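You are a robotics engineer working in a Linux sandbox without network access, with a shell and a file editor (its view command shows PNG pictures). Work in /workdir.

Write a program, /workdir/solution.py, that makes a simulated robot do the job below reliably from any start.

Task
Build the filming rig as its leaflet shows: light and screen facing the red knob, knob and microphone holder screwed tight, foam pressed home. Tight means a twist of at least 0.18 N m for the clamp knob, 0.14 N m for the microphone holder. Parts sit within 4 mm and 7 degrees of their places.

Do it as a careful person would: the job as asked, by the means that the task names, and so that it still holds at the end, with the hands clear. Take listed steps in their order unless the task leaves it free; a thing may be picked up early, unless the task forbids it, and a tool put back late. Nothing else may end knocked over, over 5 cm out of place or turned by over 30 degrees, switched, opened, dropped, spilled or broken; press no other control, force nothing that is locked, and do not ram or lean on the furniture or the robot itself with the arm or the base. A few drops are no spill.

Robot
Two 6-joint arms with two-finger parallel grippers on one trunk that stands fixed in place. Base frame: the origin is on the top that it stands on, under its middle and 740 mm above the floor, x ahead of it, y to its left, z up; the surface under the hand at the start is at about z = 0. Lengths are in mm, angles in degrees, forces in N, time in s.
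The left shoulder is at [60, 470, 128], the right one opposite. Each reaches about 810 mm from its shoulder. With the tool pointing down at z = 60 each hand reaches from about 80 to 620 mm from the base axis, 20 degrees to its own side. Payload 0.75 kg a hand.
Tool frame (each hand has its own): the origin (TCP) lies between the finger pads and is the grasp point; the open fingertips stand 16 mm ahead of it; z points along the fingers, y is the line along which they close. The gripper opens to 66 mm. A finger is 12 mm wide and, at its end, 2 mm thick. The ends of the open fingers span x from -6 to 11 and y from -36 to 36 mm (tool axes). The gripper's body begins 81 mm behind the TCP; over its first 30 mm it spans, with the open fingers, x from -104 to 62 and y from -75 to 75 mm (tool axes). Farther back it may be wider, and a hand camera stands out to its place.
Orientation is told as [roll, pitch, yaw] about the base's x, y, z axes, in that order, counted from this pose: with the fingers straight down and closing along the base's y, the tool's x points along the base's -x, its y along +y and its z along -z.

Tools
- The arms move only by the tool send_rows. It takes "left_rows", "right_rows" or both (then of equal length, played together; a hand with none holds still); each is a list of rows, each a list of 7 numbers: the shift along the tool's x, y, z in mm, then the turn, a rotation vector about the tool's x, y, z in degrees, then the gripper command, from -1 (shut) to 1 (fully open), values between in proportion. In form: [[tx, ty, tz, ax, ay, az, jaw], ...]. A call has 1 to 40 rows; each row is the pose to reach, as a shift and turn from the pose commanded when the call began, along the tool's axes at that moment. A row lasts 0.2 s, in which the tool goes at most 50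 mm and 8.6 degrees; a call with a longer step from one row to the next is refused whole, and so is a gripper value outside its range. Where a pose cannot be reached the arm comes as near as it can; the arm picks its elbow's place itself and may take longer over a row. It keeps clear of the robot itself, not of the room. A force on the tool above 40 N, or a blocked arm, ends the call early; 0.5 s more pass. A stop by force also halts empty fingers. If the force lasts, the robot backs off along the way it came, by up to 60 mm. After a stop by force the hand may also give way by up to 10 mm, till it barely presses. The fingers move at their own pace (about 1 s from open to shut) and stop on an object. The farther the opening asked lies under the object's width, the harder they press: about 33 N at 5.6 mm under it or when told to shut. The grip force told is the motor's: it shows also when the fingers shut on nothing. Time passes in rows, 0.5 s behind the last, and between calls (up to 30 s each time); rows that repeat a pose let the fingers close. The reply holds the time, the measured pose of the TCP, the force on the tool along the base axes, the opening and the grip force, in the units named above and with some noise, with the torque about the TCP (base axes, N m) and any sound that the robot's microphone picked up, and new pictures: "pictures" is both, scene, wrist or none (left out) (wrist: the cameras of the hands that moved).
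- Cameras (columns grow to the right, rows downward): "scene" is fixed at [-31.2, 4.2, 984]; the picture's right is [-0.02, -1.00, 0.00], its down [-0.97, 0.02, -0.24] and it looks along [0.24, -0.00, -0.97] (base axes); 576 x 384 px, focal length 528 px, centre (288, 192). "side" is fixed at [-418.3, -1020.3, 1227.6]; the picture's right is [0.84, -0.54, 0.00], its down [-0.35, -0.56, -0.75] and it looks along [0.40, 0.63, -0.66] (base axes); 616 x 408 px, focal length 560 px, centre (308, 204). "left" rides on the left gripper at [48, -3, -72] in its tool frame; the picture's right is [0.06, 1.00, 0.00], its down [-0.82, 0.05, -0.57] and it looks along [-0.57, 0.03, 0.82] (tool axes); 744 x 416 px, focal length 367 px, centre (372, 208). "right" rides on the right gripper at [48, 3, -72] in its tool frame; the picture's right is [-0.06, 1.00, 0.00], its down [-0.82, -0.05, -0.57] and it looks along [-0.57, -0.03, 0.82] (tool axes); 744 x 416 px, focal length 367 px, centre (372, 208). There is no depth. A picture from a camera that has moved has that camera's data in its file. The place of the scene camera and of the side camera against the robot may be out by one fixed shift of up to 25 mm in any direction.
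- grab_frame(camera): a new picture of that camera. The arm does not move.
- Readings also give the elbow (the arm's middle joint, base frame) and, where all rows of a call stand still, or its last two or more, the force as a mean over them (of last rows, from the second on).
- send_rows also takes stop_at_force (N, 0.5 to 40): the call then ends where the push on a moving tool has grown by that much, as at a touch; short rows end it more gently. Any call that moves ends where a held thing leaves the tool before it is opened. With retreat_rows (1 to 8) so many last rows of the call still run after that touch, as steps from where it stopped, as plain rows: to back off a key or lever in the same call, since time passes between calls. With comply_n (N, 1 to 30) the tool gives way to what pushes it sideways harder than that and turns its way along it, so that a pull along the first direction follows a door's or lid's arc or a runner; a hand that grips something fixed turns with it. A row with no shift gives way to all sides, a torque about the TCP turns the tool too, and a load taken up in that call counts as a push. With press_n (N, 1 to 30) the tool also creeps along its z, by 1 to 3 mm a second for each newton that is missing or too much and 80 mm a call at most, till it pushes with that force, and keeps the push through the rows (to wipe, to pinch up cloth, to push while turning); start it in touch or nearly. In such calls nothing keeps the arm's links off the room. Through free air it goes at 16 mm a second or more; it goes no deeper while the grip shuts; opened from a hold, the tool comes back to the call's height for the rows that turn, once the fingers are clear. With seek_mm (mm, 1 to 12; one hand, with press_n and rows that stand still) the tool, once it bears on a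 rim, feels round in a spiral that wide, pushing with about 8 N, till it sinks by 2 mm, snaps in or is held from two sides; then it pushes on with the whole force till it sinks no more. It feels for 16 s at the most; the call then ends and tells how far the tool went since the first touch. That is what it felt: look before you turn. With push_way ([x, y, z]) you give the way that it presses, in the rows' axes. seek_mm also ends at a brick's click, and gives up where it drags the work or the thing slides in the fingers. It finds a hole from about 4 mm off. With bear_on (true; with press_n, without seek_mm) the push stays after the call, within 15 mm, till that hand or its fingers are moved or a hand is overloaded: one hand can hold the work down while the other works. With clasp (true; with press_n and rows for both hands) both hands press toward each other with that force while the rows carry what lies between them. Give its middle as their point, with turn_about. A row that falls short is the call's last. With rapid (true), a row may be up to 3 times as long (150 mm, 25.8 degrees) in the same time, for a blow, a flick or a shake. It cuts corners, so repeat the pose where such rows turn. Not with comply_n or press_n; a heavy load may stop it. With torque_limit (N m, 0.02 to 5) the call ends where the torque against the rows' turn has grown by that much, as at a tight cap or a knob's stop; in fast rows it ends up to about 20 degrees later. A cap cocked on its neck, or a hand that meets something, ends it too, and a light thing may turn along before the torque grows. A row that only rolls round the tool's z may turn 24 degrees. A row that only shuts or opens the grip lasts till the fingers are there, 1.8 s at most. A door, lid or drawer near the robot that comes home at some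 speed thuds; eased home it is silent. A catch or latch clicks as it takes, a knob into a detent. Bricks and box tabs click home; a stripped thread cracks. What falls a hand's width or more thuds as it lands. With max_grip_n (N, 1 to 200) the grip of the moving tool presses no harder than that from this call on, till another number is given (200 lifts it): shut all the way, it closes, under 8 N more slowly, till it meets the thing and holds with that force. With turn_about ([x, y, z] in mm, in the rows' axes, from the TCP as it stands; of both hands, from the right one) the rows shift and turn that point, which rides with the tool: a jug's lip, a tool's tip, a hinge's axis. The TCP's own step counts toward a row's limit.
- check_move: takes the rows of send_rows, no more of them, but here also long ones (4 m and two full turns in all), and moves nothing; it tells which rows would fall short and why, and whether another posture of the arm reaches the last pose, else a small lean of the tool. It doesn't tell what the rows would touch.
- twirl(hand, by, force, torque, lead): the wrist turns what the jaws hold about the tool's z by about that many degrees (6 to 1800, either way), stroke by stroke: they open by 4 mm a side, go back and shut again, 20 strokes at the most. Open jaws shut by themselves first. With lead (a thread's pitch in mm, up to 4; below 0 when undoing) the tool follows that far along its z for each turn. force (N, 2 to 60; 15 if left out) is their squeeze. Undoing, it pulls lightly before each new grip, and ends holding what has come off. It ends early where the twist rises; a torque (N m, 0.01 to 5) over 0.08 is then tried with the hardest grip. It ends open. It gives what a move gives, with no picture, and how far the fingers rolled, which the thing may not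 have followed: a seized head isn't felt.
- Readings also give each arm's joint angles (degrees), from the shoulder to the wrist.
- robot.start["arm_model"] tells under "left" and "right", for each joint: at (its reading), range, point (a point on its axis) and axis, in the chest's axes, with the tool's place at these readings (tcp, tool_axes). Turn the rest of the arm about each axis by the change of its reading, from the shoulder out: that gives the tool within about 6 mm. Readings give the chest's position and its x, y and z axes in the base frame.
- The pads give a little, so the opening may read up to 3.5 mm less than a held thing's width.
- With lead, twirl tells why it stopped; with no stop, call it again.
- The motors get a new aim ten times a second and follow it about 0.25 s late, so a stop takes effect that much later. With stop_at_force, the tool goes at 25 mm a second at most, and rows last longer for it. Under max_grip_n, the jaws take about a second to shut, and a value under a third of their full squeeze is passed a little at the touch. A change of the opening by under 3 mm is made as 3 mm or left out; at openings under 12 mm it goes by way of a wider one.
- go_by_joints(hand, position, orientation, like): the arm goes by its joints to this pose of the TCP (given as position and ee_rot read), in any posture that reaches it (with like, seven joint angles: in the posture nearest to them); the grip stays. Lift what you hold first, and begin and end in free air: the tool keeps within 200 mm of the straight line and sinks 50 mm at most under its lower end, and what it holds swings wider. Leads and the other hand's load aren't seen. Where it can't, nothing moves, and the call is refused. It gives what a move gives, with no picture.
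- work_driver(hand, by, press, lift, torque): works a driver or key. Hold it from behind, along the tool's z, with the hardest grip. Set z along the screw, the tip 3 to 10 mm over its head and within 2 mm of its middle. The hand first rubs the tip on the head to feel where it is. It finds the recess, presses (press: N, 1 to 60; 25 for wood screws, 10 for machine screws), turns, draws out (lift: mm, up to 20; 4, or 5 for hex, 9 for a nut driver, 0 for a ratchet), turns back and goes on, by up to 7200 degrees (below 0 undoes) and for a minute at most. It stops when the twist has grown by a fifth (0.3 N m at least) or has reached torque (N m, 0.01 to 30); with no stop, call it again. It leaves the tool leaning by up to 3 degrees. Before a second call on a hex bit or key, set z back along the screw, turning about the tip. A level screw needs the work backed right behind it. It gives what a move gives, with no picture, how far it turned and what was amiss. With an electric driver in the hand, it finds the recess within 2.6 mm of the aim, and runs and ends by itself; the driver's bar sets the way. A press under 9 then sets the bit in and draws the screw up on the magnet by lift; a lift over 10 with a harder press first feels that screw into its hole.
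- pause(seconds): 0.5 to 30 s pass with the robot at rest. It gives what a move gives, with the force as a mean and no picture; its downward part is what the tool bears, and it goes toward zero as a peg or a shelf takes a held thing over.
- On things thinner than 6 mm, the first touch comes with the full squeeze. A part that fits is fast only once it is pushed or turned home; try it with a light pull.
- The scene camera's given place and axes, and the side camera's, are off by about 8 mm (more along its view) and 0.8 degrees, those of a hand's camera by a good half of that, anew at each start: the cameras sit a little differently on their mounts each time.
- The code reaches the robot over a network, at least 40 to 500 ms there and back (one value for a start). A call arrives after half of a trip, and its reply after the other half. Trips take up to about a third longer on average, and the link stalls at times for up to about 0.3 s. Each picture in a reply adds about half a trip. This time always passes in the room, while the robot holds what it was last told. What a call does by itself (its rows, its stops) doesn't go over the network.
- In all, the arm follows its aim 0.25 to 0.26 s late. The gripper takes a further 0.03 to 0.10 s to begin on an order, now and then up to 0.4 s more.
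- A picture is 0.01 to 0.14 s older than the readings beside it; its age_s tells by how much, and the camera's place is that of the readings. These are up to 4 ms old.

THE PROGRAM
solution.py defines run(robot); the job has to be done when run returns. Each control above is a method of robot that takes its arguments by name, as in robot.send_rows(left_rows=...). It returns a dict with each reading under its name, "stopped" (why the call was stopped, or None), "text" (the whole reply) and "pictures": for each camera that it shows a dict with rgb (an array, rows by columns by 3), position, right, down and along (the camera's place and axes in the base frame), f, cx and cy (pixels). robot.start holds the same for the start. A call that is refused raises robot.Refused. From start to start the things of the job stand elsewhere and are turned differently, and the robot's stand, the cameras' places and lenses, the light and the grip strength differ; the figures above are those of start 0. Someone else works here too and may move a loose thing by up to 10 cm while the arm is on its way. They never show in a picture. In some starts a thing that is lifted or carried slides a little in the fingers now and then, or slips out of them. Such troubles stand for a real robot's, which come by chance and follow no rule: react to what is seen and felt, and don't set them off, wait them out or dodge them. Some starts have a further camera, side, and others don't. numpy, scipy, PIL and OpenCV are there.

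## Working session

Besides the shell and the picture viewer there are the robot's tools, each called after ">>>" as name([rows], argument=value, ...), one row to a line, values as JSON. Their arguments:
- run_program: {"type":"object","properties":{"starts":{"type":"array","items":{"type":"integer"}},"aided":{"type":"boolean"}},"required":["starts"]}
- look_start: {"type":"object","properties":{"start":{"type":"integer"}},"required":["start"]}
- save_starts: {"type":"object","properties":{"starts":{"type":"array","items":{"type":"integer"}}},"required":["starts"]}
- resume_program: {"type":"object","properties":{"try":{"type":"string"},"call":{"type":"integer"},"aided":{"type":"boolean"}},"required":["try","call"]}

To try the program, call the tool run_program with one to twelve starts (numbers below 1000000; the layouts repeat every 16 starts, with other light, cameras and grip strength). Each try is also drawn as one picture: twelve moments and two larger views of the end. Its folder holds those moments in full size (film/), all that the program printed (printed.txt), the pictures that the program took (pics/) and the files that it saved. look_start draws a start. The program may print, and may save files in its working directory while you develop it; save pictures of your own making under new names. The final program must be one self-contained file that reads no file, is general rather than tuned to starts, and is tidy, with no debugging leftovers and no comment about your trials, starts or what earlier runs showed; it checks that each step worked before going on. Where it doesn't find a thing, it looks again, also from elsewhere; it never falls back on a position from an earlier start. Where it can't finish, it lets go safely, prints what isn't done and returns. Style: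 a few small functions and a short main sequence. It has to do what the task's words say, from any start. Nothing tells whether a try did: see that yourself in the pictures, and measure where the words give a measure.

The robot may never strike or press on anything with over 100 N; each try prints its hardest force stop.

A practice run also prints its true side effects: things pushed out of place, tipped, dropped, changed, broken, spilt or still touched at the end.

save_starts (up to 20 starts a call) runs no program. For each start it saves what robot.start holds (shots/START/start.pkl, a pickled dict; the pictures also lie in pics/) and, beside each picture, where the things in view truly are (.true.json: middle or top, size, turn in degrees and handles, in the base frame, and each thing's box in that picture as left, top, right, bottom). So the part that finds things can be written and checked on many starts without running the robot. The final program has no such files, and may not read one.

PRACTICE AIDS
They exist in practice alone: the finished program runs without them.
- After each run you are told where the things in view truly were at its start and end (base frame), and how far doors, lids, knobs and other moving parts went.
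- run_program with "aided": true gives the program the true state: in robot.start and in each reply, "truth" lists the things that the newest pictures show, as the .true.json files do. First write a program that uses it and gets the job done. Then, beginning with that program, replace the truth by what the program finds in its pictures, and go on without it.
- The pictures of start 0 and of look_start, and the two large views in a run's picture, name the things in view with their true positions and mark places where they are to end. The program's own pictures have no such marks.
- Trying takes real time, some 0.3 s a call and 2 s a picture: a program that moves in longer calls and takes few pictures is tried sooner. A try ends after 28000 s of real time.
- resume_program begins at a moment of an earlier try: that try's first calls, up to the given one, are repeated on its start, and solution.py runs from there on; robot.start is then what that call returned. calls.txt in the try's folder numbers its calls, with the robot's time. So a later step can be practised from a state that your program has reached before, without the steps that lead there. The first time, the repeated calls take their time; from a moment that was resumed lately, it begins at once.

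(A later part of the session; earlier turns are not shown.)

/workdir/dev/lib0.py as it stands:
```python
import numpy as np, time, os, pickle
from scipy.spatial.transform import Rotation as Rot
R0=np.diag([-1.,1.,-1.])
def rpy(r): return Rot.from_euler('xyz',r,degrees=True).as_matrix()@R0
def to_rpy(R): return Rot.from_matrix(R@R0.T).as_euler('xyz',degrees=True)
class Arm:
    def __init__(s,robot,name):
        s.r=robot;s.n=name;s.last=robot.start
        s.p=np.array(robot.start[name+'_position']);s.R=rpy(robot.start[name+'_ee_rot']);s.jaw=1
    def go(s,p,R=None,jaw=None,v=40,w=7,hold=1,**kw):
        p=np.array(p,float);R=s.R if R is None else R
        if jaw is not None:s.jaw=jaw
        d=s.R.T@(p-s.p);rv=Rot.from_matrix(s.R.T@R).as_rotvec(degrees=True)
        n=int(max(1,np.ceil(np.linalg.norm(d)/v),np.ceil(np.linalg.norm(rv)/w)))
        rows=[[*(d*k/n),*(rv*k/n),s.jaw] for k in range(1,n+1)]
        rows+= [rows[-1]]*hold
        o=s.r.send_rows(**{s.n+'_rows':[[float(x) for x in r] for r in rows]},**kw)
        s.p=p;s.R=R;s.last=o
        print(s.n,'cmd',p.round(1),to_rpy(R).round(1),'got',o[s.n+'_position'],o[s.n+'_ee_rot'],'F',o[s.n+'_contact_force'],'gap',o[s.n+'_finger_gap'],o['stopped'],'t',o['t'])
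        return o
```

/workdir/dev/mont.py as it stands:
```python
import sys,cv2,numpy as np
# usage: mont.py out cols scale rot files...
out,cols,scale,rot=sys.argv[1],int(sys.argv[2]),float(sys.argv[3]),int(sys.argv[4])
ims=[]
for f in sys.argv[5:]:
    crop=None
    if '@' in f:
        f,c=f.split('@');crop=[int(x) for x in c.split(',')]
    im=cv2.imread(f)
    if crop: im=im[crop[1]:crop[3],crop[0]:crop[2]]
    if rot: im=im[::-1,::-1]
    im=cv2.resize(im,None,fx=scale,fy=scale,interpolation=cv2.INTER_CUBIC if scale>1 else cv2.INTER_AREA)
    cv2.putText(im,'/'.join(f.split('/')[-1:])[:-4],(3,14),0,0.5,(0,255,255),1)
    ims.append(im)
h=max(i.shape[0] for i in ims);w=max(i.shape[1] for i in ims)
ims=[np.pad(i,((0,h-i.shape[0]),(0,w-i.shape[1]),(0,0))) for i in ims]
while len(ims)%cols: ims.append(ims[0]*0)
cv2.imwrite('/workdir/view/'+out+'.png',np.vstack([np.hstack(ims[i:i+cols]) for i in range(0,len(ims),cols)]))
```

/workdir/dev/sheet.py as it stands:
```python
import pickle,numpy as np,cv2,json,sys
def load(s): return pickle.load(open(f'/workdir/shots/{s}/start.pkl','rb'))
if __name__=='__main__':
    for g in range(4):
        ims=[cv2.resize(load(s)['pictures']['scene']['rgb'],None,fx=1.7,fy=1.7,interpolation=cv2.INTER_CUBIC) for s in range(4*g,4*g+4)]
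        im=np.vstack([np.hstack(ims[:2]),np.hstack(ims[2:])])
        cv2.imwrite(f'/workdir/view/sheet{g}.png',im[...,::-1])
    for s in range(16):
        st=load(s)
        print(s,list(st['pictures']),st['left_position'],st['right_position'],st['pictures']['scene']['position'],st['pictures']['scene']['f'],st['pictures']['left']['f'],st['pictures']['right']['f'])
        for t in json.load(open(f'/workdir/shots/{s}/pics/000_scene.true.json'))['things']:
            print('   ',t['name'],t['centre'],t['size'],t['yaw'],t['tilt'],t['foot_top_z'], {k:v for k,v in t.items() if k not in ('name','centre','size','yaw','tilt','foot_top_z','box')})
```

View /workdir/view/m.png

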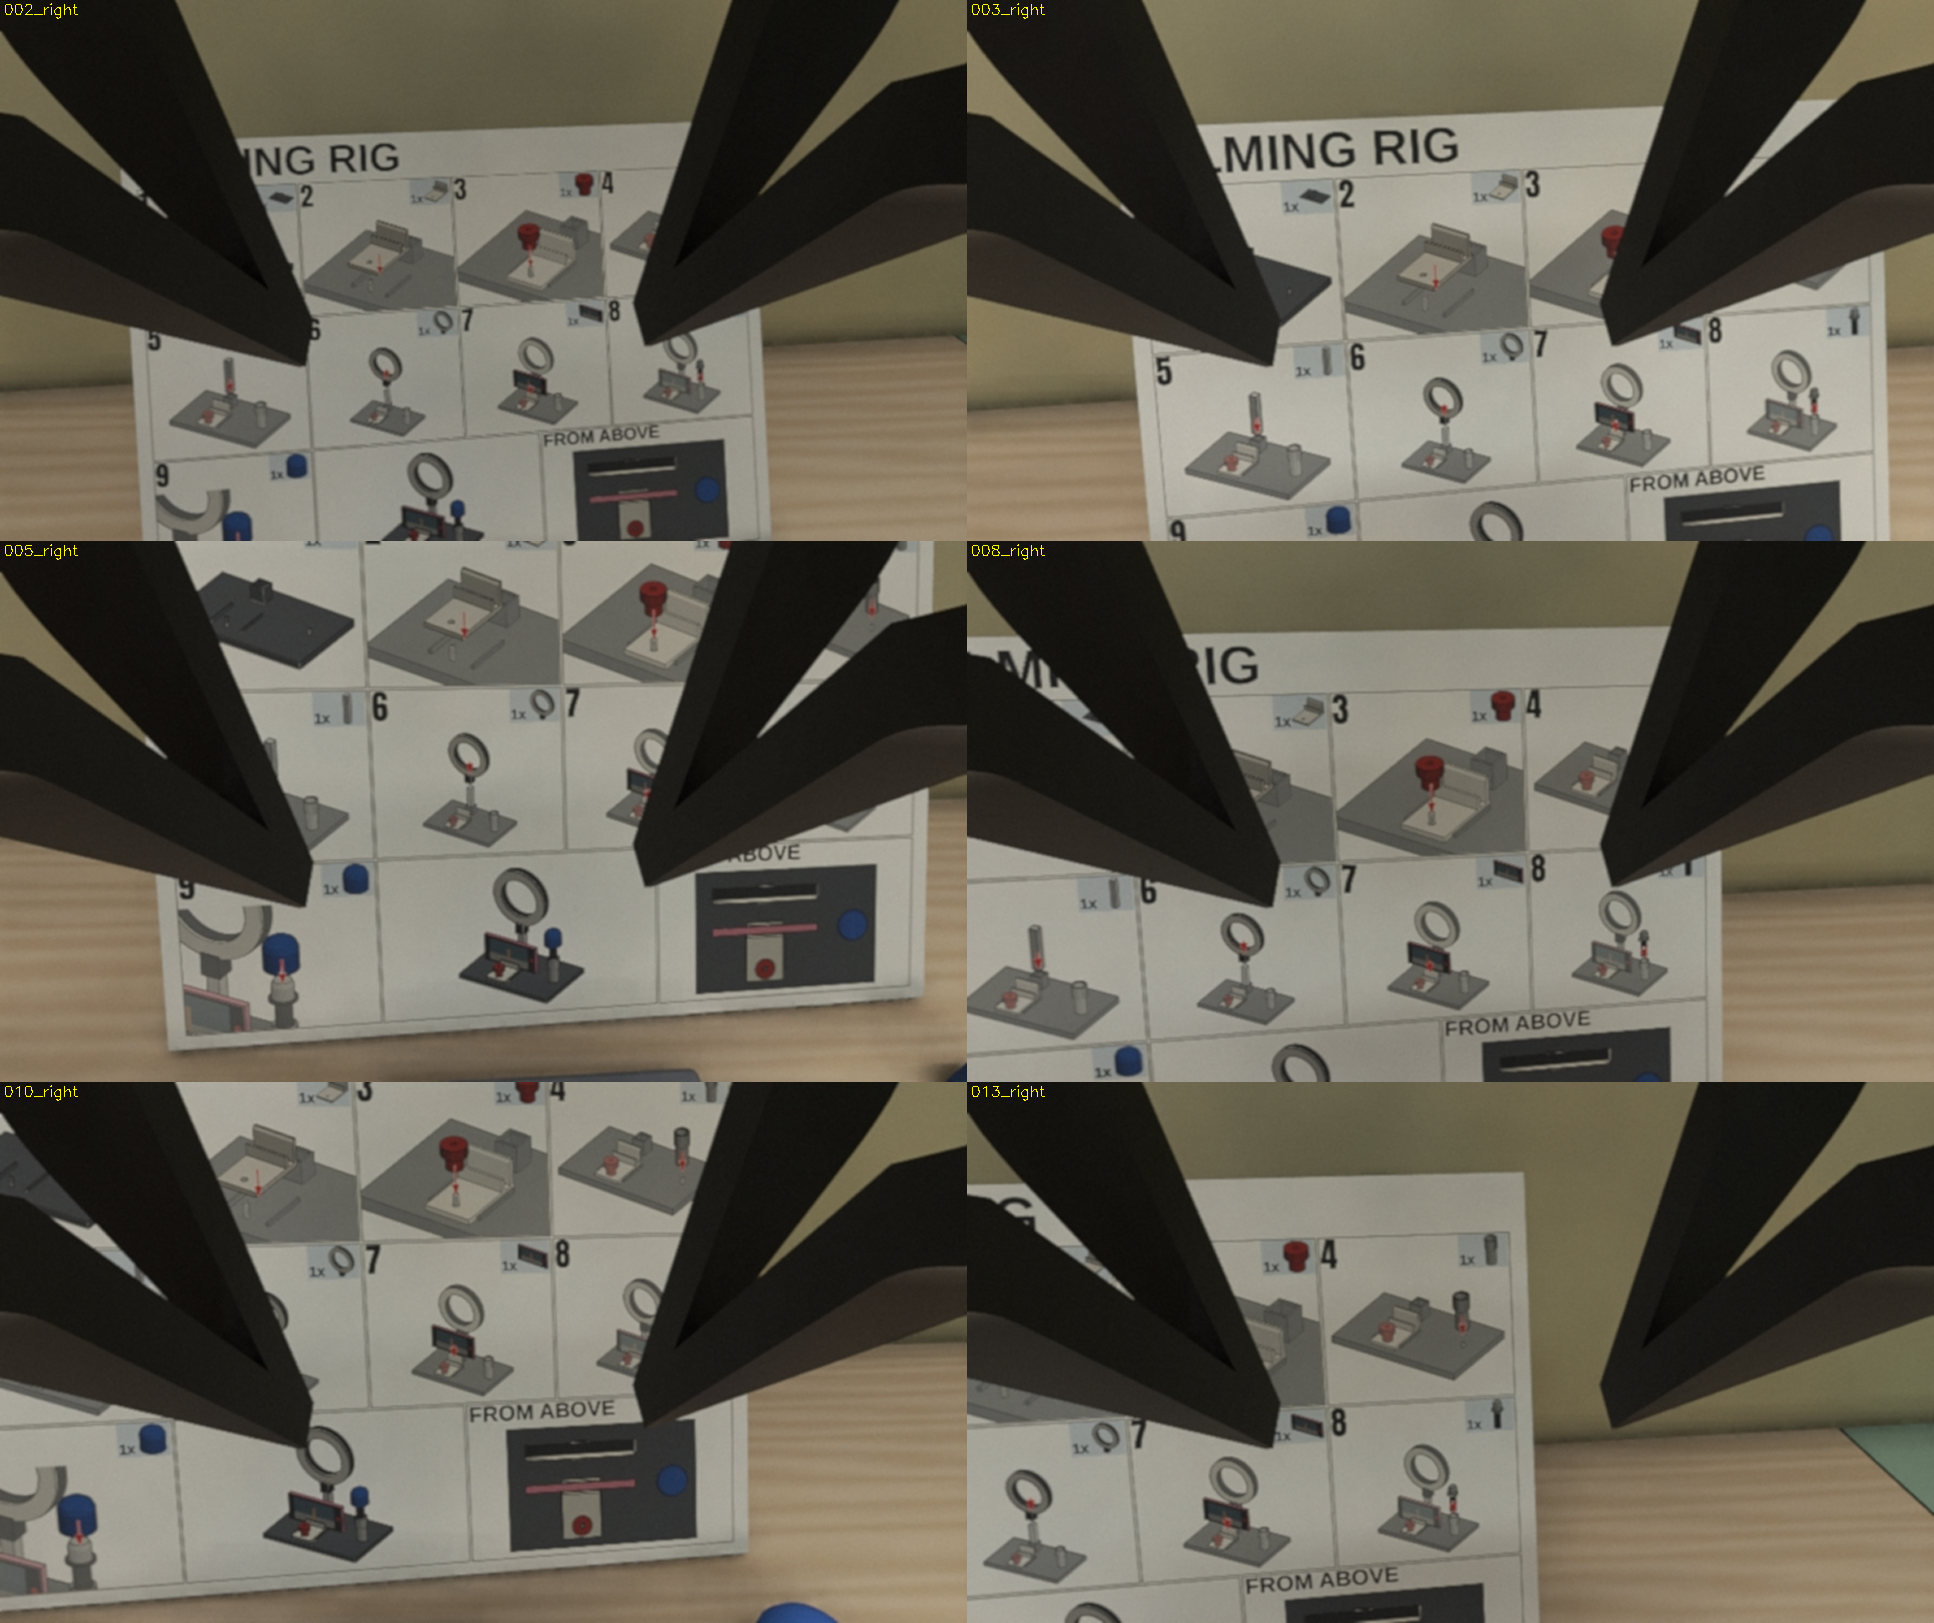

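```bash
cd /workdir; cat > /tmp/a.py <<'E'
import sys;sys.path.insert(0,'dev')
from sheet import load
from lib0 import *
for s in range(16):
    st=load(s)
    for n in ('left','right'):
        m=st['arm_model'][n];P=np.array(m['point']);q=m['at']
        e=P[3]-P[1];f=P[5]-P[3];t=np.array(m['tcp'])-P[5]
        print(s,n,P[1],st['chest position'],'%.2f %.2f %.2f'%tuple(np.linalg.norm(x) for x in(e,f,t)),'%.2f %.2f'%(np.degrees(np.arccos(e[2]/np.linalg.norm(e)))-q[1],np.degrees(np.arccos(f[2]/np.linalg.norm(f)))-q[1]-q[3]),end=' ')
        c=st['pictures'][n];R=rpy(st[n+'_ee_rot']);p=np.array(st[n+'_position'])
        print((R.T@(c['position']-p)).round(1),(R.T@c['right']).round(4),(R.T@c['along']).round(4))
E
python3 /tmp/a.py
```

```text
0 left [ 60. 470.   0.] [0.0, -0.1, 128.0] 305.88 299.99 199.72 11.23 -0.00 [ 46.2  -2.5 -71.3] [ 5.950e-02  9.982e-01 -1.000e-04] [-0.5743  0.0343  0.818 ]
0 right [  60. -470.    0.] [0.0, -0.1, 128.0] 305.83 300.04 199.72 11.21 -0.01 [ 48.6   3.2 -70.4] [-6.040e-02  9.982e-01 -8.000e-04] [-0.5736 -0.034   0.8185]
1 left [ 60. 470.   0.] [-0.0, 0.0, 127.9] 305.94 299.93 199.72 11.22 0.01 [ 45.9  -2.6 -71.5] [5.860e-02 9.983e-01 5.000e-04] [-0.5743  0.0333  0.8179]
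1 right [  60. -470.    0.] [-0.0, 0.0, 127.9] 305.85 300.02 199.72 11.22 -0.01 [ 49.4   3.4 -69.6] [-6.060e-02  9.981e-01 -6.000e-04] [-0.5746 -0.0344  0.8177]
2 left [ 60. 470.   0.] [-0.1, 0.0, 128.0] 305.91 299.96 199.72 11.23 0.01 [ 46.2  -2.7 -71.3] [5.990e-02 9.982e-01 1.000e-04] [-0.574   0.0343  0.8181]
2 right [  60. -470.    0.] [-0.1, 0.0, 128.0] 305.93 299.97 199.72 11.23 0.00 [ 48.6   3.2 -70.3] [-6.000e-02  9.982e-01  2.000e-04] [-0.575  -0.0348  0.8174]
3 left [ 60. 470.   0.] [-0.1, 0.2, 127.9] 305.87 300.03 199.82 11.22 -0.02 [ 46.3  -2.4 -71.4] [ 0.061   0.9981 -0.0017] [-0.5734  0.0364  0.8183]
3 right [  60. -470.    0.] [-0.1, 0.2, 127.9] 305.84 300.06 199.72 11.22 0.00 [ 48.6   3.5 -70.5] [-0.0582  0.9983 -0.0015] [-0.5736 -0.0322  0.8185]
4 left [ 60. 470.   0.] [-0.1, -0.0, 128.0] 305.88 300.04 199.72 11.23 0.00 [ 46.3  -2.8 -71.1] [6.140e-02 9.981e-01 4.000e-04] [-0.5742  0.0349  0.818 ]
4 right [  60. -470.    0.] [-0.1, -0.0, 128.0] 305.89 300.02 199.72 11.23 0.01 [ 48.3   3.2 -70.6] [-5.890e-02  9.983e-01  9.000e-04] [-0.573  -0.0346  0.8188]
5 left [ 60. 470.   0.] [-0.1, 0.2, 127.9] 305.86 300.03 199.82 11.23 -0.02 [ 46.2  -2.7 -71.3] [5.970e-02 9.983e-01 9.000e-04] [-0.5741  0.0336  0.8181]
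5 right [  60. -470.    0.] [-0.1, 0.2, 127.9] 305.93 300.02 199.72 11.22 0.02 [ 48.5   3.2 -70.5] [-5.960e-02  9.982e-01 -4.000e-04] [-0.574  -0.0339  0.8181]
6 left [ 60. 470.   0.] [-0.1, 0.0, 128.0] 305.88 300.00 199.82 11.23 -0.01 [ 46.4  -2.3 -71.6] [0.0601 0.9982 0.001 ] [-0.5737  0.0337  0.8184]
6 right [  60. -470.    0.] [-0.1, 0.0, 128.0] 305.86 299.93 199.81 11.24 -0.01 [ 48.5   3.5 -70.5] [-6.010e-02  9.982e-01 -3.000e-04] [-0.5737 -0.0343  0.8184]
7 left [ 60. 470.   0.] [-0.1, 0.0, 128.0] 305.90 300.00 199.71 11.22 0.01 [ 46.2  -2.9 -71.5] [ 6.130e-02  9.981e-01 -3.000e-04] [-0.5733  0.0354  0.8187]
7 right [  60. -470.    0.] [-0.1, 0.0, 128.0] 305.90 299.98 199.81 11.23 -0.01 [ 48.2   3.2 -69.8] [-5.940e-02  9.982e-01 -1.000e-04] [-0.5743 -0.0341  0.818 ]
8 left [ 60. 470.   0.] [-0.2, -0.2, 127.8] 305.87 299.96 199.71 11.22 0.00 [ 46.3  -2.7 -71.5] [5.970e-02 9.982e-01 6.000e-04] [-0.5747  0.0339  0.8177]
8 right [  60. -470.    0.] [-0.2, -0.2, 127.8] 305.88 300.02 199.81 11.22 -0.01 [ 48.6   3.5 -70.2] [-0.06    0.9982  0.    ] [-0.5741 -0.0346  0.818 ]
9 left [ 60. 470.   0.] [0.0, -0.0, 128.0] 305.87 300.00 199.73 11.22 -0.00 [ 45.9  -2.5 -71.1] [5.940e-02 9.982e-01 9.000e-04] [-0.5738  0.0334  0.8183]
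9 right [  60. -470.    0.] [0.0, -0.0, 128.0] 305.85 299.96 199.82 11.23 -0.02 [ 48.7   3.3 -70.9] [-0.0601  0.9982  0.001 ] [-0.5743 -0.0354  0.8179]
10 left [ 60. 470.   0.] [-0.1, 0.1, 128.0] 305.94 299.92 199.82 11.22 -0.00 [ 46.   -2.6 -71.2] [0.0605 0.9982 0.0018] [-0.5734  0.0334  0.8186]
10 right [  60. -470.    0.] [-0.1, 0.1, 128.0] 305.87 300.02 199.71 11.23 0.01 [ 48.3   3.5 -70.6] [-0.0597  0.9982  0.001 ] [-0.5735 -0.0351  0.8186]
11 left [ 60. 470.   0.] [0.1, -0.1, 128.0] 305.85 300.00 199.72 11.23 -0.00 [ 46.1  -2.8 -71.1] [ 0.0597  0.9983 -0.0012] [-0.5743  0.0353  0.8179]
11 right [  60. -470.    0.] [0.1, -0.1, 128.0] 305.85 299.95 199.82 11.23 -0.01 [ 48.5   3.3 -70.4] [-0.0587  0.9982 -0.    ] [-0.5749 -0.0339  0.8175]
12 left [ 60. 470.   0.] [-0.3, 0.1, 127.9] 305.86 300.04 199.72 11.23 -0.01 [ 48.2  -2.5 -69.7] [5.950e-02 9.983e-01 9.000e-04] [-0.5741  0.0335  0.8181]
12 right [  60. -470.    0.] [-0.3, 0.1, 127.9] 305.91 299.90 199.73 11.23 -0.01 [ 48.5   3.1 -70.6] [-5.940e-02  9.982e-01 -6.000e-04] [-0.5742 -0.0337  0.8181]
13 left [ 60. 470.   0.] [0.1, -0.1, 128.1] 305.90 300.01 199.73 11.22 0.00 [ 46.2  -2.4 -71.6] [5.780e-02 9.984e-01 1.000e-04] [-0.5754  0.0332  0.8173]
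13 right [  60. -470.    0.] [0.1, -0.1, 128.1] 305.89 300.03 199.71 11.22 0.01 [ 48.4   3.4 -70.3] [-0.062   0.9981  0.0012] [-0.5744 -0.0367  0.8178]
14 left [ 60. 470.   0.] [-0.0, -0.1, 127.9] 305.91 300.02 199.72 11.21 0.01 [ 46.   -2.9 -71.4] [5.930e-02 9.983e-01 4.000e-04] [-0.5743  0.0338  0.818 ]
14 right [  60. -470.    0.] [-0.0, -0.1, 127.9] 305.86 300.03 199.73 11.23 -0.02 [ 48.5   3.4 -70.4] [-5.940e-02  9.983e-01  5.000e-04] [-0.5742 -0.0346  0.8179]
15 left [ 60. 470.   0.] [0.0, -0.2, 128.2] 305.90 300.09 199.81 11.21 -0.01 [ 46.1  -2.6 -71.2] [5.850e-02 9.982e-01 3.000e-04] [-0.5737  0.0335  0.8184]
15 right [  60. -470.    0.] [0.0, -0.2, 128.2] 305.94 300.01 199.81 11.23 0.00 [ 48.6   3.  -70.3] [-6.090e-02  9.982e-01  2.000e-04] [-0.5736 -0.0351  0.8184]
```

```bash
cd /workdir; cat > dev/lib0.py <<'E'
import numpy as np, time, os, pickle
from scipy.spatial.transform import Rotation as Rot
R0=np.diag([-1.,1.,-1.])
def rpy(r): return Rot.from_euler('xyz',r,degrees=True).as_matrix()@R0
def to_rpy(R): return Rot.from_matrix(R@R0.T).as_euler('xyz',degrees=True)
def Rz(a): c,s=np.cos(np.radians(a)),np.sin(np.radians(a));return np.array([[c,-s,0],[s,c,0],[0,0,1.]])
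def Ry(a): c,s=np.cos(np.radians(a)),np.sin(np.radians(a));return np.array([[c,0,s],[0,1.,0],[-s,0,c]])
def Rx(a): c,s=np.cos(np.radians(a)),np.sin(np.radians(a));return np.array([[1.,0,0],[0,c,-s],[0,s,c]])
SG={'left':-1,'right':1}
SH={'left':np.array([60,470,128.]),'right':np.array([60,-470,128.])}
UP=305.89;UA=11.225;FO=300.;TL=199.75
def fk(n,q):
    g=SG[n];A=Rz(g*q[0])
    R=A@Ry(q[1]+q[3])@Rz(g*q[4])@Ry(q[5])@Rz(g*q[6])
    p=SH[n]+A@(Ry(q[1]+UA)@[0,0,UP]+Ry(q[1]+q[3])@[0,0,FO])+R[:,2]*TL
    return p,R
def ik(n,p,R):
    g=SG[n];w=p-R[:,2]*TL-SH[n];a=np.degrees(np.arctan2(w[1],w[0]));r=np.hypot(w[0],w[1]);d=np.linalg.norm(w)
    c=(d*d-UP*UP-FO*FO)/(2*UP*FO)
    if abs(c)>1:return None
    e=np.arccos(c);u=np.degrees(np.arctan2(r,w[2])-np.arctan2(FO*np.sin(e),UP+FO*np.cos(e)))
    q2=u-UA;q4=np.degrees(e)+UA
    M=(Rz(a)@Ry(q2+q4)).T@R
    q6=np.degrees(np.arccos(np.clip(M[2,2],-1,1)));q5=np.degrees(np.arctan2(M[1,2],M[0,2]));q7=np.degrees(np.arctan2(M[2,1],-M[2,0]))
    return np.array([g*a,q2,0,q4,g*q5,q6,g*q7])
def ok(n,p,R):
    q=ik(n,np.array(p,float),R)
    return q is not None and -100<q[1]<67 and 24<q[3]<170 and abs(q[4])<160 and 10<q[5]<123 and abs(q[6])<170
class Arm:
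    def __init__(s,robot,name):
        s.r=robot;s.n=name;s.last=robot.start;s.log=[]
        s.p=np.array(robot.start[name+'_position']);s.R=rpy(robot.start[name+'_ee_rot']);s.jaw=1
    def go(s,p=None,R=None,jaw=None,v=40,w=7,hold=1,tag='',quiet=False,**kw):
        p=s.p if p is None else np.array(p,float);R=s.R if R is None else R
        if not ok(s.n,p,R): print('UNREACH',tag,p,ik(s.n,p,R));return None
        if jaw is not None:s.jaw=jaw
        d=s.R.T@(p-s.p);rv=Rot.from_matrix(s.R.T@R).as_rotvec(degrees=True)
        n=int(max(1,np.ceil(np.linalg.norm(d)/v),np.ceil(np.linalg.norm(rv)/w)))
        rows=[[*(d*k/n),*(rv*k/n),s.jaw] for k in range(1,n+1)]
        rows+= [rows[-1]]*hold
        o=s.r.send_rows(**{s.n+'_rows':[[float(x) for x in r] for r in rows]},**kw)
        s.p=p;s.R=R;s.last=o;s.log.append((tag,p,R,o))
        if not quiet: print(tag,s.n[0],'cmd',p.round(1),to_rpy(R).round(1),'err',(o[s.n+'_position']-p).round(1),Rot.from_matrix(rpy(o[s.n+'_ee_rot'])@R.T).as_rotvec(degrees=True).round(1),'dq',np.delete(o[s.n+'_joint angles']-ik(s.n,p,R),2).round(1),'F',o[s.n+'_contact_force'],'gap',o[s.n+'_finger_gap'],o['stopped'],'t',o['t'])
        return o
    def goj(s,p,R,**kw):
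        if not ok(s.n,p,R): print('UNREACH',kw,p,ik(s.n,np.array(p,float),R));return None
        q0=ik(s.n,s.p,s.R);q1=ik(s.n,np.array(p,float),R);p0=s.p
        m=int(np.ceil(np.abs(q1-q0).max()/60))
        for k in range(1,m):
            s.go(p0+(np.array(p)-p0)*k/m,fk(s.n,q0+(q1-q0)*k/m)[1],hold=0,quiet=True)
        return s.go(p,R,**kw)
E
cat > dev/e2.py <<'E'
def look(A,name,c,az,pitch,dist,safe):
    R=Rz(az)@rpy([0,pitch,0])
    d=R@np.array([-np.sin(np.radians(24)),0,np.cos(np.radians(24))])
    p=np.array(c)-d*dist-R@np.array([48,0,-71])
    hi=np.array([p[0],p[1],max(p[2],safe)])
    if not(ok(A.n,p,R) and ok(A.n,hi,R)) or np.hypot(*(p-R[:,2]*100)[:2])<150 or p[0]>400: return
    A.go([A.p[0],A.p[1],max(A.p[2],safe)],hold=0,quiet=True)
    A.goj(hi,R,hold=0,quiet=True)
    A.go(p,R,pictures='both' if name=='base' else 'wrist',tag=f'{name}_{az}_{pitch}',hold=3)
def run(robot):
    T={t['name']:t for t in robot.start['truth']}
    L=Arm(robot,'left');R=Arm(robot,'right')
    L.go([250,400,300],rpy([0,0,0]))
    for j in (1,0.5,0,-0.5,-1,1):
        R.go(jaw=j,pictures='wrist',tag=f'jaw{j}',hold=4)
        L.go(jaw=j,pictures='wrist',tag=f'jaw{j}',hold=4)
    for az in (-90,-30,30,90,150,200):
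        look(R,'base',T['filming rig base']['centre'],az,0,260,150)
        look(R,'base',T['filming rig base']['centre'],az,-25,210,150)
    for nm in ('phone cradle','clamp knob','microphone holder','foam cover'):
        for az in (-60,0,60,120,180):
            look(R,nm.split()[-1],T[nm]['centre'],az,0,140,120)
            if 0<az<180: look(R,nm.split()[-1],T[nm]['centre'],az,-45,150,120)
    R.go([R.p[0],R.p[1],200]);R.goj([250,-400,300],rpy([0,0,0]))
    for az in (-150,-90,-30,34,90):
        look(L,'board',T['parts board']['centre'],az,10,310,260)
        look(L,'ring',T['ring light']['centre'],az,-30,250,260)
    for az,pi in ((-56,-40),(-10,-30),(34,-10),(-100,-10)):
        look(L,'post',T['square post']['centre'],az,pi,175,260)
    for az,pi in ((-10,-40),(-56,-40),(20,-25)):
        look(L,'phone',T['phone']['centre'],az,pi,210,260)
    for az,pi in ((0,-20),(60,0),(-60,0)):
        look(L,'mic',T['microphone']['centre'],az,pi,185,260)
    pickle.dump((L.log,R.log),open('log.pkl','wb'))
E
cat dev/lib0.py dev/e2.py > solution.py; python3 -c "
import sys;sys.path.insert(0,'dev')
from sheet import load
from lib0 import *
st=load(3)
for n in SG:
    q=st['arm_model'][n]['at'];p,R=fk(n,q);print(p,to_rpy(R),st[n+'_position'],st[n+'_ee_rot'],ik(n,p,R),q)
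"
```

```text
[333.5888923  121.12039725 245.57900873] [ 0.60753345  0.44077483 -0.12237879] [333.7, 121.0, 245.6] [0.6, 0.4, -0.1] [ 5.1910e+01  1.8210e+01  0.0000e+00  6.2020e+01 -3.0000e-02  1.0052e+02
  5.1780e+01] [51.91, 18.21, 0.0, 62.02, -0.03, 100.52, 51.78]
[ 305.96014477 -177.99470019  245.81735559] [-0.49942321  0.55507708  0.19615743] [306.1, -178.1, 245.8] [-0.5, 0.5, 0.1] [49.84  4.97  0.   80.48  0.1  95.29 49.65] [49.84, 4.97, 0.0, 80.48, 0.1, 95.29, 49.65]
```

>>> run_program(starts=[0], aided=true)

```text
start 0: the program ran to its end; ended at 334 s after 208 calls; force stops 0; side effects: none; picture: runs/003_start0/film.png
truly, at the start (base frame, mm): filming rig base middle [272.0, -69.0, 22.0], turned 179.0 degrees; square post middle [181.0, 113.0, 60.0], turned -56.0 degrees; ring light middle [261.0, 227.0, 104.0], turned -56.0 degrees; phone cradle middle [43.0, -121.0, 17.0], turned -34.0 degrees; phone middle [208.0, 191.0, 47.0], turned -56.0 degrees; microphone middle [277.0, 94.0, 45.0], turned -21.0 degrees; clamp knob middle [281.0, -249.0, 13.0], turned 106.0 degrees; microphone holder middle [147.0, -244.0, 14.0], turned -112.0 degrees; foam cover middle [369.0, -291.0, 21.0], turned -9.0 degrees; leaflet middle [525.0, -94.0, 133.0], turned -89.0 degrees; parts board middle [208.0, 191.0, 20.0], turned -56.0 degrees
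truly, at the end (base frame, mm): filming rig base middle [272.0, -69.0, 22.0], turned 179.0 degrees; square post middle [181.0, 113.0, 60.0], turned -56.0 degrees; ring light middle [261.0, 227.0, 104.0], turned -56.0 degrees; phone cradle middle [43.0, -121.0, 17.0], turned -34.0 degrees; phone middle [208.0, 191.0, 47.0], turned -56.0 degrees; microphone middle [277.0, 94.0, 45.0], turned -21.0 degrees; clamp knob middle [281.0, -249.0, 13.0], turned 106.0 degrees; microphone holder middle [147.0, -244.0, 14.0], turned -112.0 degrees; foam cover middle [369.0, -291.0, 21.0], turned -9.0 degrees; parts board middle [208.0, 191.0, 20.0], turned -56.0 degrees; leaflet middle [525.0, -94.0, 133.0], turned -89.0 degrees
.  352.2 213.5] [  0. -30. -90.] err [0.7 1.4 2. ] [-0.6 -0.3  0.1] dq [-0.9 -0.2 -0.1  0.5  0.3 -0.8] F [2.9, -0.2, 5.2] gap 66.1 None t 245.8
board_-30_10 l cmd [173.3 211.  242.5] [  0.  10. -30.] err [-0.9  2.1  6.8] [-1.2 -0.8  0. ] dq [ 0.  -1.3 -0.1 -0.1 -0.1  0. ] F [0.4, -1.3, 4.5] gap 66.1 None t 251.8
ring_-30_-30 l cmd [152.6 289.6 213.5] [ -0. -30. -30.] err [-1.5  0.4  0.3] [-0.2 -0.5  0.2] dq [ 1.4 -0.2  0.2 -0.9  0.5  1.4] F [0.7, -6.2, 4.6] gap 66.1 None t 255.9
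board_34_10 l cmd [174.8 168.6 242.5] [ 0. 10. 34.] err [-1.6  1.6  7.5] [-1.1 -1.  -0.2] dq [ 0.4 -1.3 -0.1 -0.3 -0.1  0.1] F [-0.4, -1.2, 4.6] gap 66.1 None t 261.0
ring_34_-30 l cmd [157.2 157.  213.5] [  0. -30.  34.] err [-1.   0.8  6.8] [-1.1 -0.8 -0. ] dq [ 0.5 -1.  -0.  -0.5  0.2  0.6] F [-0.1, -0.8, 3.7] gap 66.1 None t 265.2
board_90_10 l cmd [208.  150.9 242.5] [ 0. 10. 90.] err [-0.2 -1.  -3.3] [0.7 0.  0.2] dq [ 0.3  0.6  0.  -0.3  0.   0.5] F [4.5, -9.7, 5.4] gap 66.1 None t 270.1
post_-56_-40 l cmd [139.1 175.1 113.2] [  0. -40. -56.] err [0.6 0.1 7.8] [-1.4 -1.   0.1] dq [ 0.5 -1.4  0.2 -2.   0.6  1.6] F [-0.7, 0.0, 4.5] gap 66.1 None t 278.4
post_34_-10 l cmd [149.3  91.6 143.5] [  0. -10.  34.] err [-0.9  0.1  8.6] [-0.8 -0.9 -0.3] dq [ 0.5 -1.  -0.2 -0.7  0.4  0.3] F [-0.3, -1.1, 3.4] gap 66.1 None t 285.6
post_-100_-10 l cmd [187.6 150.7 143.5] [   0.  -10. -100.] err [0.8 0.1 7.1] [-1.  -1.  -0.1] dq [ 0.2 -1.1 -0.1 -0.6 -0.1  0.2] F [0.4, 0.1, 3.8] gap 66.1 None t 294.4
phone_-10_-40 l cmd [103.3 209.5 115.5] [ -0. -40. -10.] err [-0.3 -0.7  5.3] [-1.2 -0.5  0.1] dq [ 0.7 -0.9 -0.1 -0.7  0.6  0.9] F [-1.2, -1.0, 4.3] gap 66.1 None t 302.5
phone_-56_-40 l cmd [148.5 279.2 115.5] [  0. -40. -56.] err [0.4 0.  5.6] [-1.5 -0.8 -0. ] dq [ 0.6 -1.6  0.1 -1.2  0.1  1.1] F [-2.5, 4.1, 5.9] gap 66.1 None t 308.6
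phone_20_-25 l cmd [128.1 161.9 140.7] [  0. -25.  20.] err [-1.1 -1.2  6.7] [-0.9 -0.7 -0.1] dq [ 0.6 -0.7 -0.4 -0.6  0.5  0.5] F [-1.1, -1.9, 3.8] gap 66.1 None t 315.4
mic_0_-20 l cmd [217.9  94.  127.8] [  0. -20.   0.] err [-2.  -2.   8.4] [-0.9 -0.6 -0. ] dq [ 0.5 -0.8 -0.4 -0.3  0.4  0.4] F [-1.5, -1.8, 4.2] gap 66.1 None t 319.9
mic_60_0 l cmd [263.4  70.4 143. ] [ 0.  0. 60.] err [-0.7 -0.9 -0.6] [ 0.3 -0.1 -0.2] dq [ 0.2  0.3 -0.3 -0.2  0.2 -0. ] F [4.4, -7.3, 2.7] gap 66.1 None t 325.4
mic_-60_0 l cmd [263.4 117.6 143. ] [  0.   0. -60.] err [ 0.3 -0.8  5. ] [-0.6 -0.4 -0.2] dq [ 0.1 -0.4 -0.3 -0.1  0.2 -0.2] F [2.0, -4.3, 3.0] gap 66.1 None t 333.8
```

```bash
cd /workdir; mkdir -p data/r3; cat > /tmp/a.py <<'E'
import sys;sys.path.insert(0,'dev')
from lib0 import *
import cv2
L,R=pickle.load(open('runs/003_start0/log.pkl','rb'))
for n,lg in (('left',L),('right',R)):
    for tag,p,Rc,o in lg:
        if n in o['pictures']:
            c=o['pictures'][n];Rm=rpy(o[n+'_ee_rot']);pm=np.array(o[n+'_position'])
            cv2.imwrite(f'data/r3/{tag}_{n[0]}.png',c['rgb'][...,::-1])
            C=np.array([c['right'],c['down'],c['along']]).T
            pf,Rf=fk(n,o[n+'_joint angles'])
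            print(tag,(Rm.T@(c['position']-pm)).round(1),Rot.from_matrix(Rm.T@C).as_euler('xyz',degrees=True).round(1),o[n+'_finger_gap'],'dq',np.delete(o[n+'_joint angles']-ik(n,p,Rc),2).round(1),(pm-pf).round(1))
E
python3 /tmp/a.py | awk 'NR<8 || NR%3==0'; cd data/r3; ls | tr '\n' ' '; python3 /workdir/dev/mont.py m 2 1.2 0 base_30_0_r.png base_90_-25_r.png base_150_-25_r.png base_-30_-25_r.png jaw0_r.png jaw-1_l.png
```

```text
jaw1 [ 45.8  -2.6 -71.6] [-35.1   0.   86.6] 66.1 dq [-0.8  0.2  0.1  0.6 -0.6 -0.5] [-0.1 -0.1 -0.1]
jaw0.5 [ 46.   -2.4 -71.3] [-35.1   0.   86.6] 50.0 dq [-0.8  0.2  0.1  0.7 -0.3 -0.5] [-0.  -0.1  0.1]
jaw0 [ 46.   -2.4 -71.4] [-35.1   0.   86.6] 32.9 dq [-0.9  0.2  0.1  0.8 -0.3 -0.5] [-0.  -0.1  0.1]
jaw-0.5 [ 46.   -2.3 -71.4] [-35.1  -0.   86.6] 16.9 dq [-0.9  0.2  0.1  0.8 -0.3 -0.5] [-0.  -0.2  0.1]
jaw-1 [ 46.   -2.3 -71.4] [-35.1  -0.   86.6] 0.0 dq [-0.9  0.2  0.1  0.8 -0.3 -0.5] [-0.  -0.2  0.1]
jaw1 [ 46.2  -2.5 -71.2] [-35.2  -0.   86.6] 66.1 dq [-0.9  0.2  0.1  0.9 -0.3 -0.5] [-0.  -0.1  0.1]
board_-150_10 [ 45.8  -2.6 -71.4] [-35.    0.   86.6] 66.1 dq [ 0.  -1.  -0.1  0.   0.1  0.1] [ 0.  -0.1  0.1]
board_-90_10 [ 46.3  -2.6 -71.6] [-35.1  -0.   86.6] 66.1 dq [ 0.1  0.4  0.  -0.2 -0.2 -0.1] [-0.1 -0.3  0.1]
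ring_-30_-30 [ 46.3  -2.6 -71.5] [-35.1   0.   86.6] 66.1 dq [ 1.4 -0.2  0.2 -0.9  0.5  1.4] [0.1 0.  0. ]
board_90_10 [ 46.1  -2.5 -71.6] [-35.1  -0.   86.6] 66.1 dq [ 0.3  0.6  0.  -0.3  0.   0.5] [-0.1  0.1  0.2]
post_-100_-10 [ 45.8  -2.8 -71.4] [-35.1   0.   86.6] 66.1 dq [ 0.2 -1.1 -0.1 -0.6 -0.1  0.2] [0.1 0.3 0. ]
phone_20_-25 [ 46.3  -2.7 -71.4] [-35.2  -0.   86.6] 66.1 dq [ 0.6 -0.7 -0.4 -0.6  0.5  0.5] [ 0.  -0.1  0.2]
mic_-60_0 [ 46.1  -2.5 -71.4] [-35.1  -0.   86.6] 66.1 dq [ 0.1 -0.4 -0.3 -0.1  0.2 -0.2] [ 0.3 -0.2  0.3]
jaw0 [ 48.6   3.4 -70.4] [-35.1   0.   93.4] 32.9 dq [-0.  -0.   0.   0.3  0.1 -0. ] [0.1 0.2 0.1]
jaw1 [ 48.3   3.2 -70.5] [-35.1   0.   93.4] 66.1 dq [ 0.1 -0.   0.1  0.1 -0.2 -0.1] [ 0.2  0.  -0. ]
base_-30_-25 [ 48.4   3.  -70.4] [-35.1   0.   93.4] 66.1 dq [ 0.2 -0.5 -0.4 -0.3  0.5  0.1] [ 0.5 -0.1 -0.4]
base_90_0 [ 48.6   3.2 -70.6] [-35.1  -0.   93.5] 66.1 dq [ 0.1 -0.7  0.7 -0.2 -0.2 -0.1] [-0.   0.4  0.6]
base_150_-25 [ 48.4   3.4 -70.6] [-35.1  -0.1  93.5] 66.1 dq [-0.  -0.5 -0.3 -0.2  0.1 -0.2] [0.1 0.2 0.3]
cradle_120_-45 [ 48.4   3.5 -70.3] [-35.1  -0.1  93.4] 66.1 dq [ 0.1 -1.  -0.2 -0.2 -0.2 -0.1] [-0.2  0.   0.1]
knob_60_0 [ 48.5   3.4 -70.5] [-35.1   0.   93.5] 66.1 dq [ 0.1 -1.  -0.   0.1  0.2  0. ] [0.  0.3 0.2]
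knob_120_-45 [ 48.4   3.5 -70.4] [-35.1  -0.1  93.4] 66.1 dq [-0.  -0.8 -0.2  0.4  0.5 -0.4] [ 0.1  0.2 -0.2]
holder_0_0 [ 48.5   3.7 -70.3] [-35.1  -0.   93.5] 66.1 dq [ 0.3 -1.  -0.2 -0.3  0.1  0.8] [-0.1  0.1 -0. ]
holder_120_-45 [ 48.6   3.6 -70.4] [-35.1  -0.1  93.4] 66.1 dq [ 0.  -0.7 -0.2  0.3  0.3 -0.2] [0.1 0.4 0.3]
cover_0_0 [ 48.3   3.4 -70.4] [-35.1   0.   93.5] 66.1 dq [-0.  -0.7 -0.3  0.4  0.4 -0.2] [-0.1  0.3  0.1]
cover_120_0 [ 48.8   3.6 -70.3] [-35.1   0.   93.4] 66.1 dq [-0.  -0.7 -0.3  0.5  0.2 -0.1] [ 0.   0.3 -0.1]
base_-30_-25_r.png base_-30_0_r.png base_-90_0_r.png base_150_-25_r.png base_150_0_r.png base_200_0_r.png base_30_-25_r.png base_30_0_r.png base_90_-25_r.png base_90_0_r.png board_-150_10_l.png board_-30_10_l.png board_-90_10_l.png board_34_10_l.png board_90_10_l.png cover_-60_0_r.png cover_0_0_r.png cover_120_-45_r.png cover_120_0_r.png cover_180_0_r.png cover_60_-45_r.png cover_60_0_r.png cradle_120_-45_r.png cradle_60_-45_r.png holder_-60_0_r.png holder_0_0_r.png holder_120_-45_r.png holder_120_0_r.png holder_180_0_r.png holder_60_0_r.png jaw-0.5_l.png jaw-0.5_r.png jaw-1_l.png jaw-1_r.png jaw0.5_l.png jaw0.5_r.png jaw0_l.png jaw0_r.png jaw1_l.png jaw1_r.png knob_-60_0_r.png knob_0_0_r.png knob_120_-45_r.png knob_120_0_r.png knob_180_0_r.png knob_60_-45_r.png knob_60_0_r.png mic_-60_0_l.png mic_0_-20_l.png mic_60_0_l.png phone_-10_-40_l.png phone_-56_-40_l.png phone_20_-25_l.png post_-100_-10_l.png post_-56_-40_l.png post_34_-10_l.png ring_-150_-30_l.png ring_-30_-30_l.png ring_-90_-30_l.png ring_34_-30_l.png 
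```

View /workdir/view/m.png

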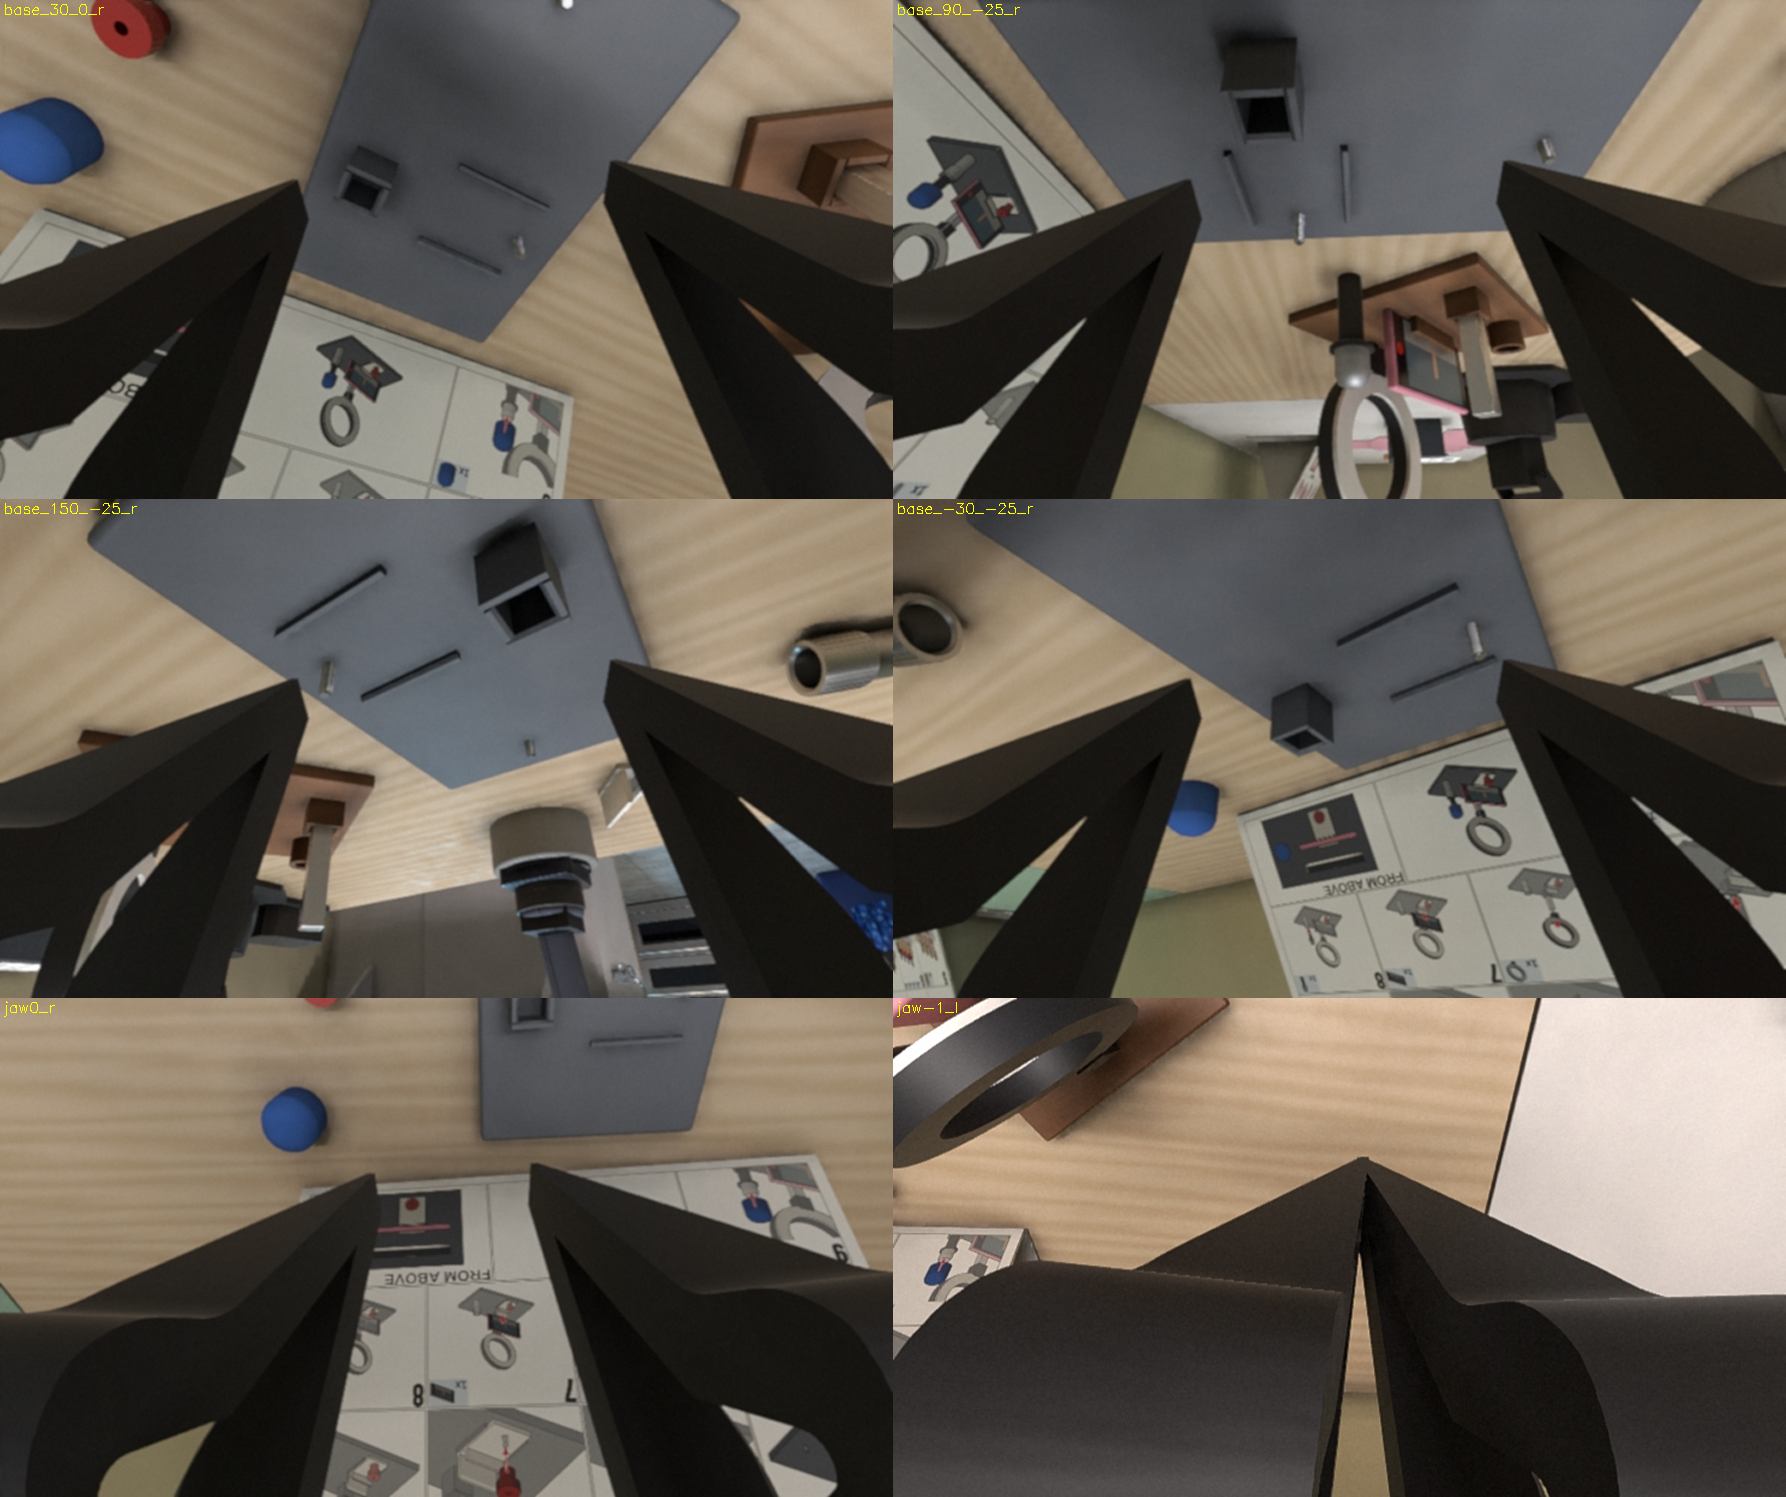

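```bash
cd /workdir/data/r3; C=@230,10,530,260; python3 /workdir/dev/mont.py m 4 1.6 1 cradle_120_-45_r.png$C cradle_60_-45_r.png$C holder_0_0_r.png$C holder_120_-45_r.png$C holder_60_0_r.png$C holder_-60_0_r.png$C knob_60_-45_r.png$C knob_0_0_r.png$C cover_60_-45_r.png$C mic_0_-20_l.png$C mic_60_0_l.png$C post_-56_-40_l.png$C;  C=@120,0,620,416; python3 /workdir/dev/mont.py m2 3 1.2 1 board_34_10_l.png$C ring_34_-30_l.png$C ring_-90_-30_l.png$C ring_-150_-30_l.png$C phone_-10_-40_l.png$C phone_-56_-40_l.png$C
```

```text
(no output)
```

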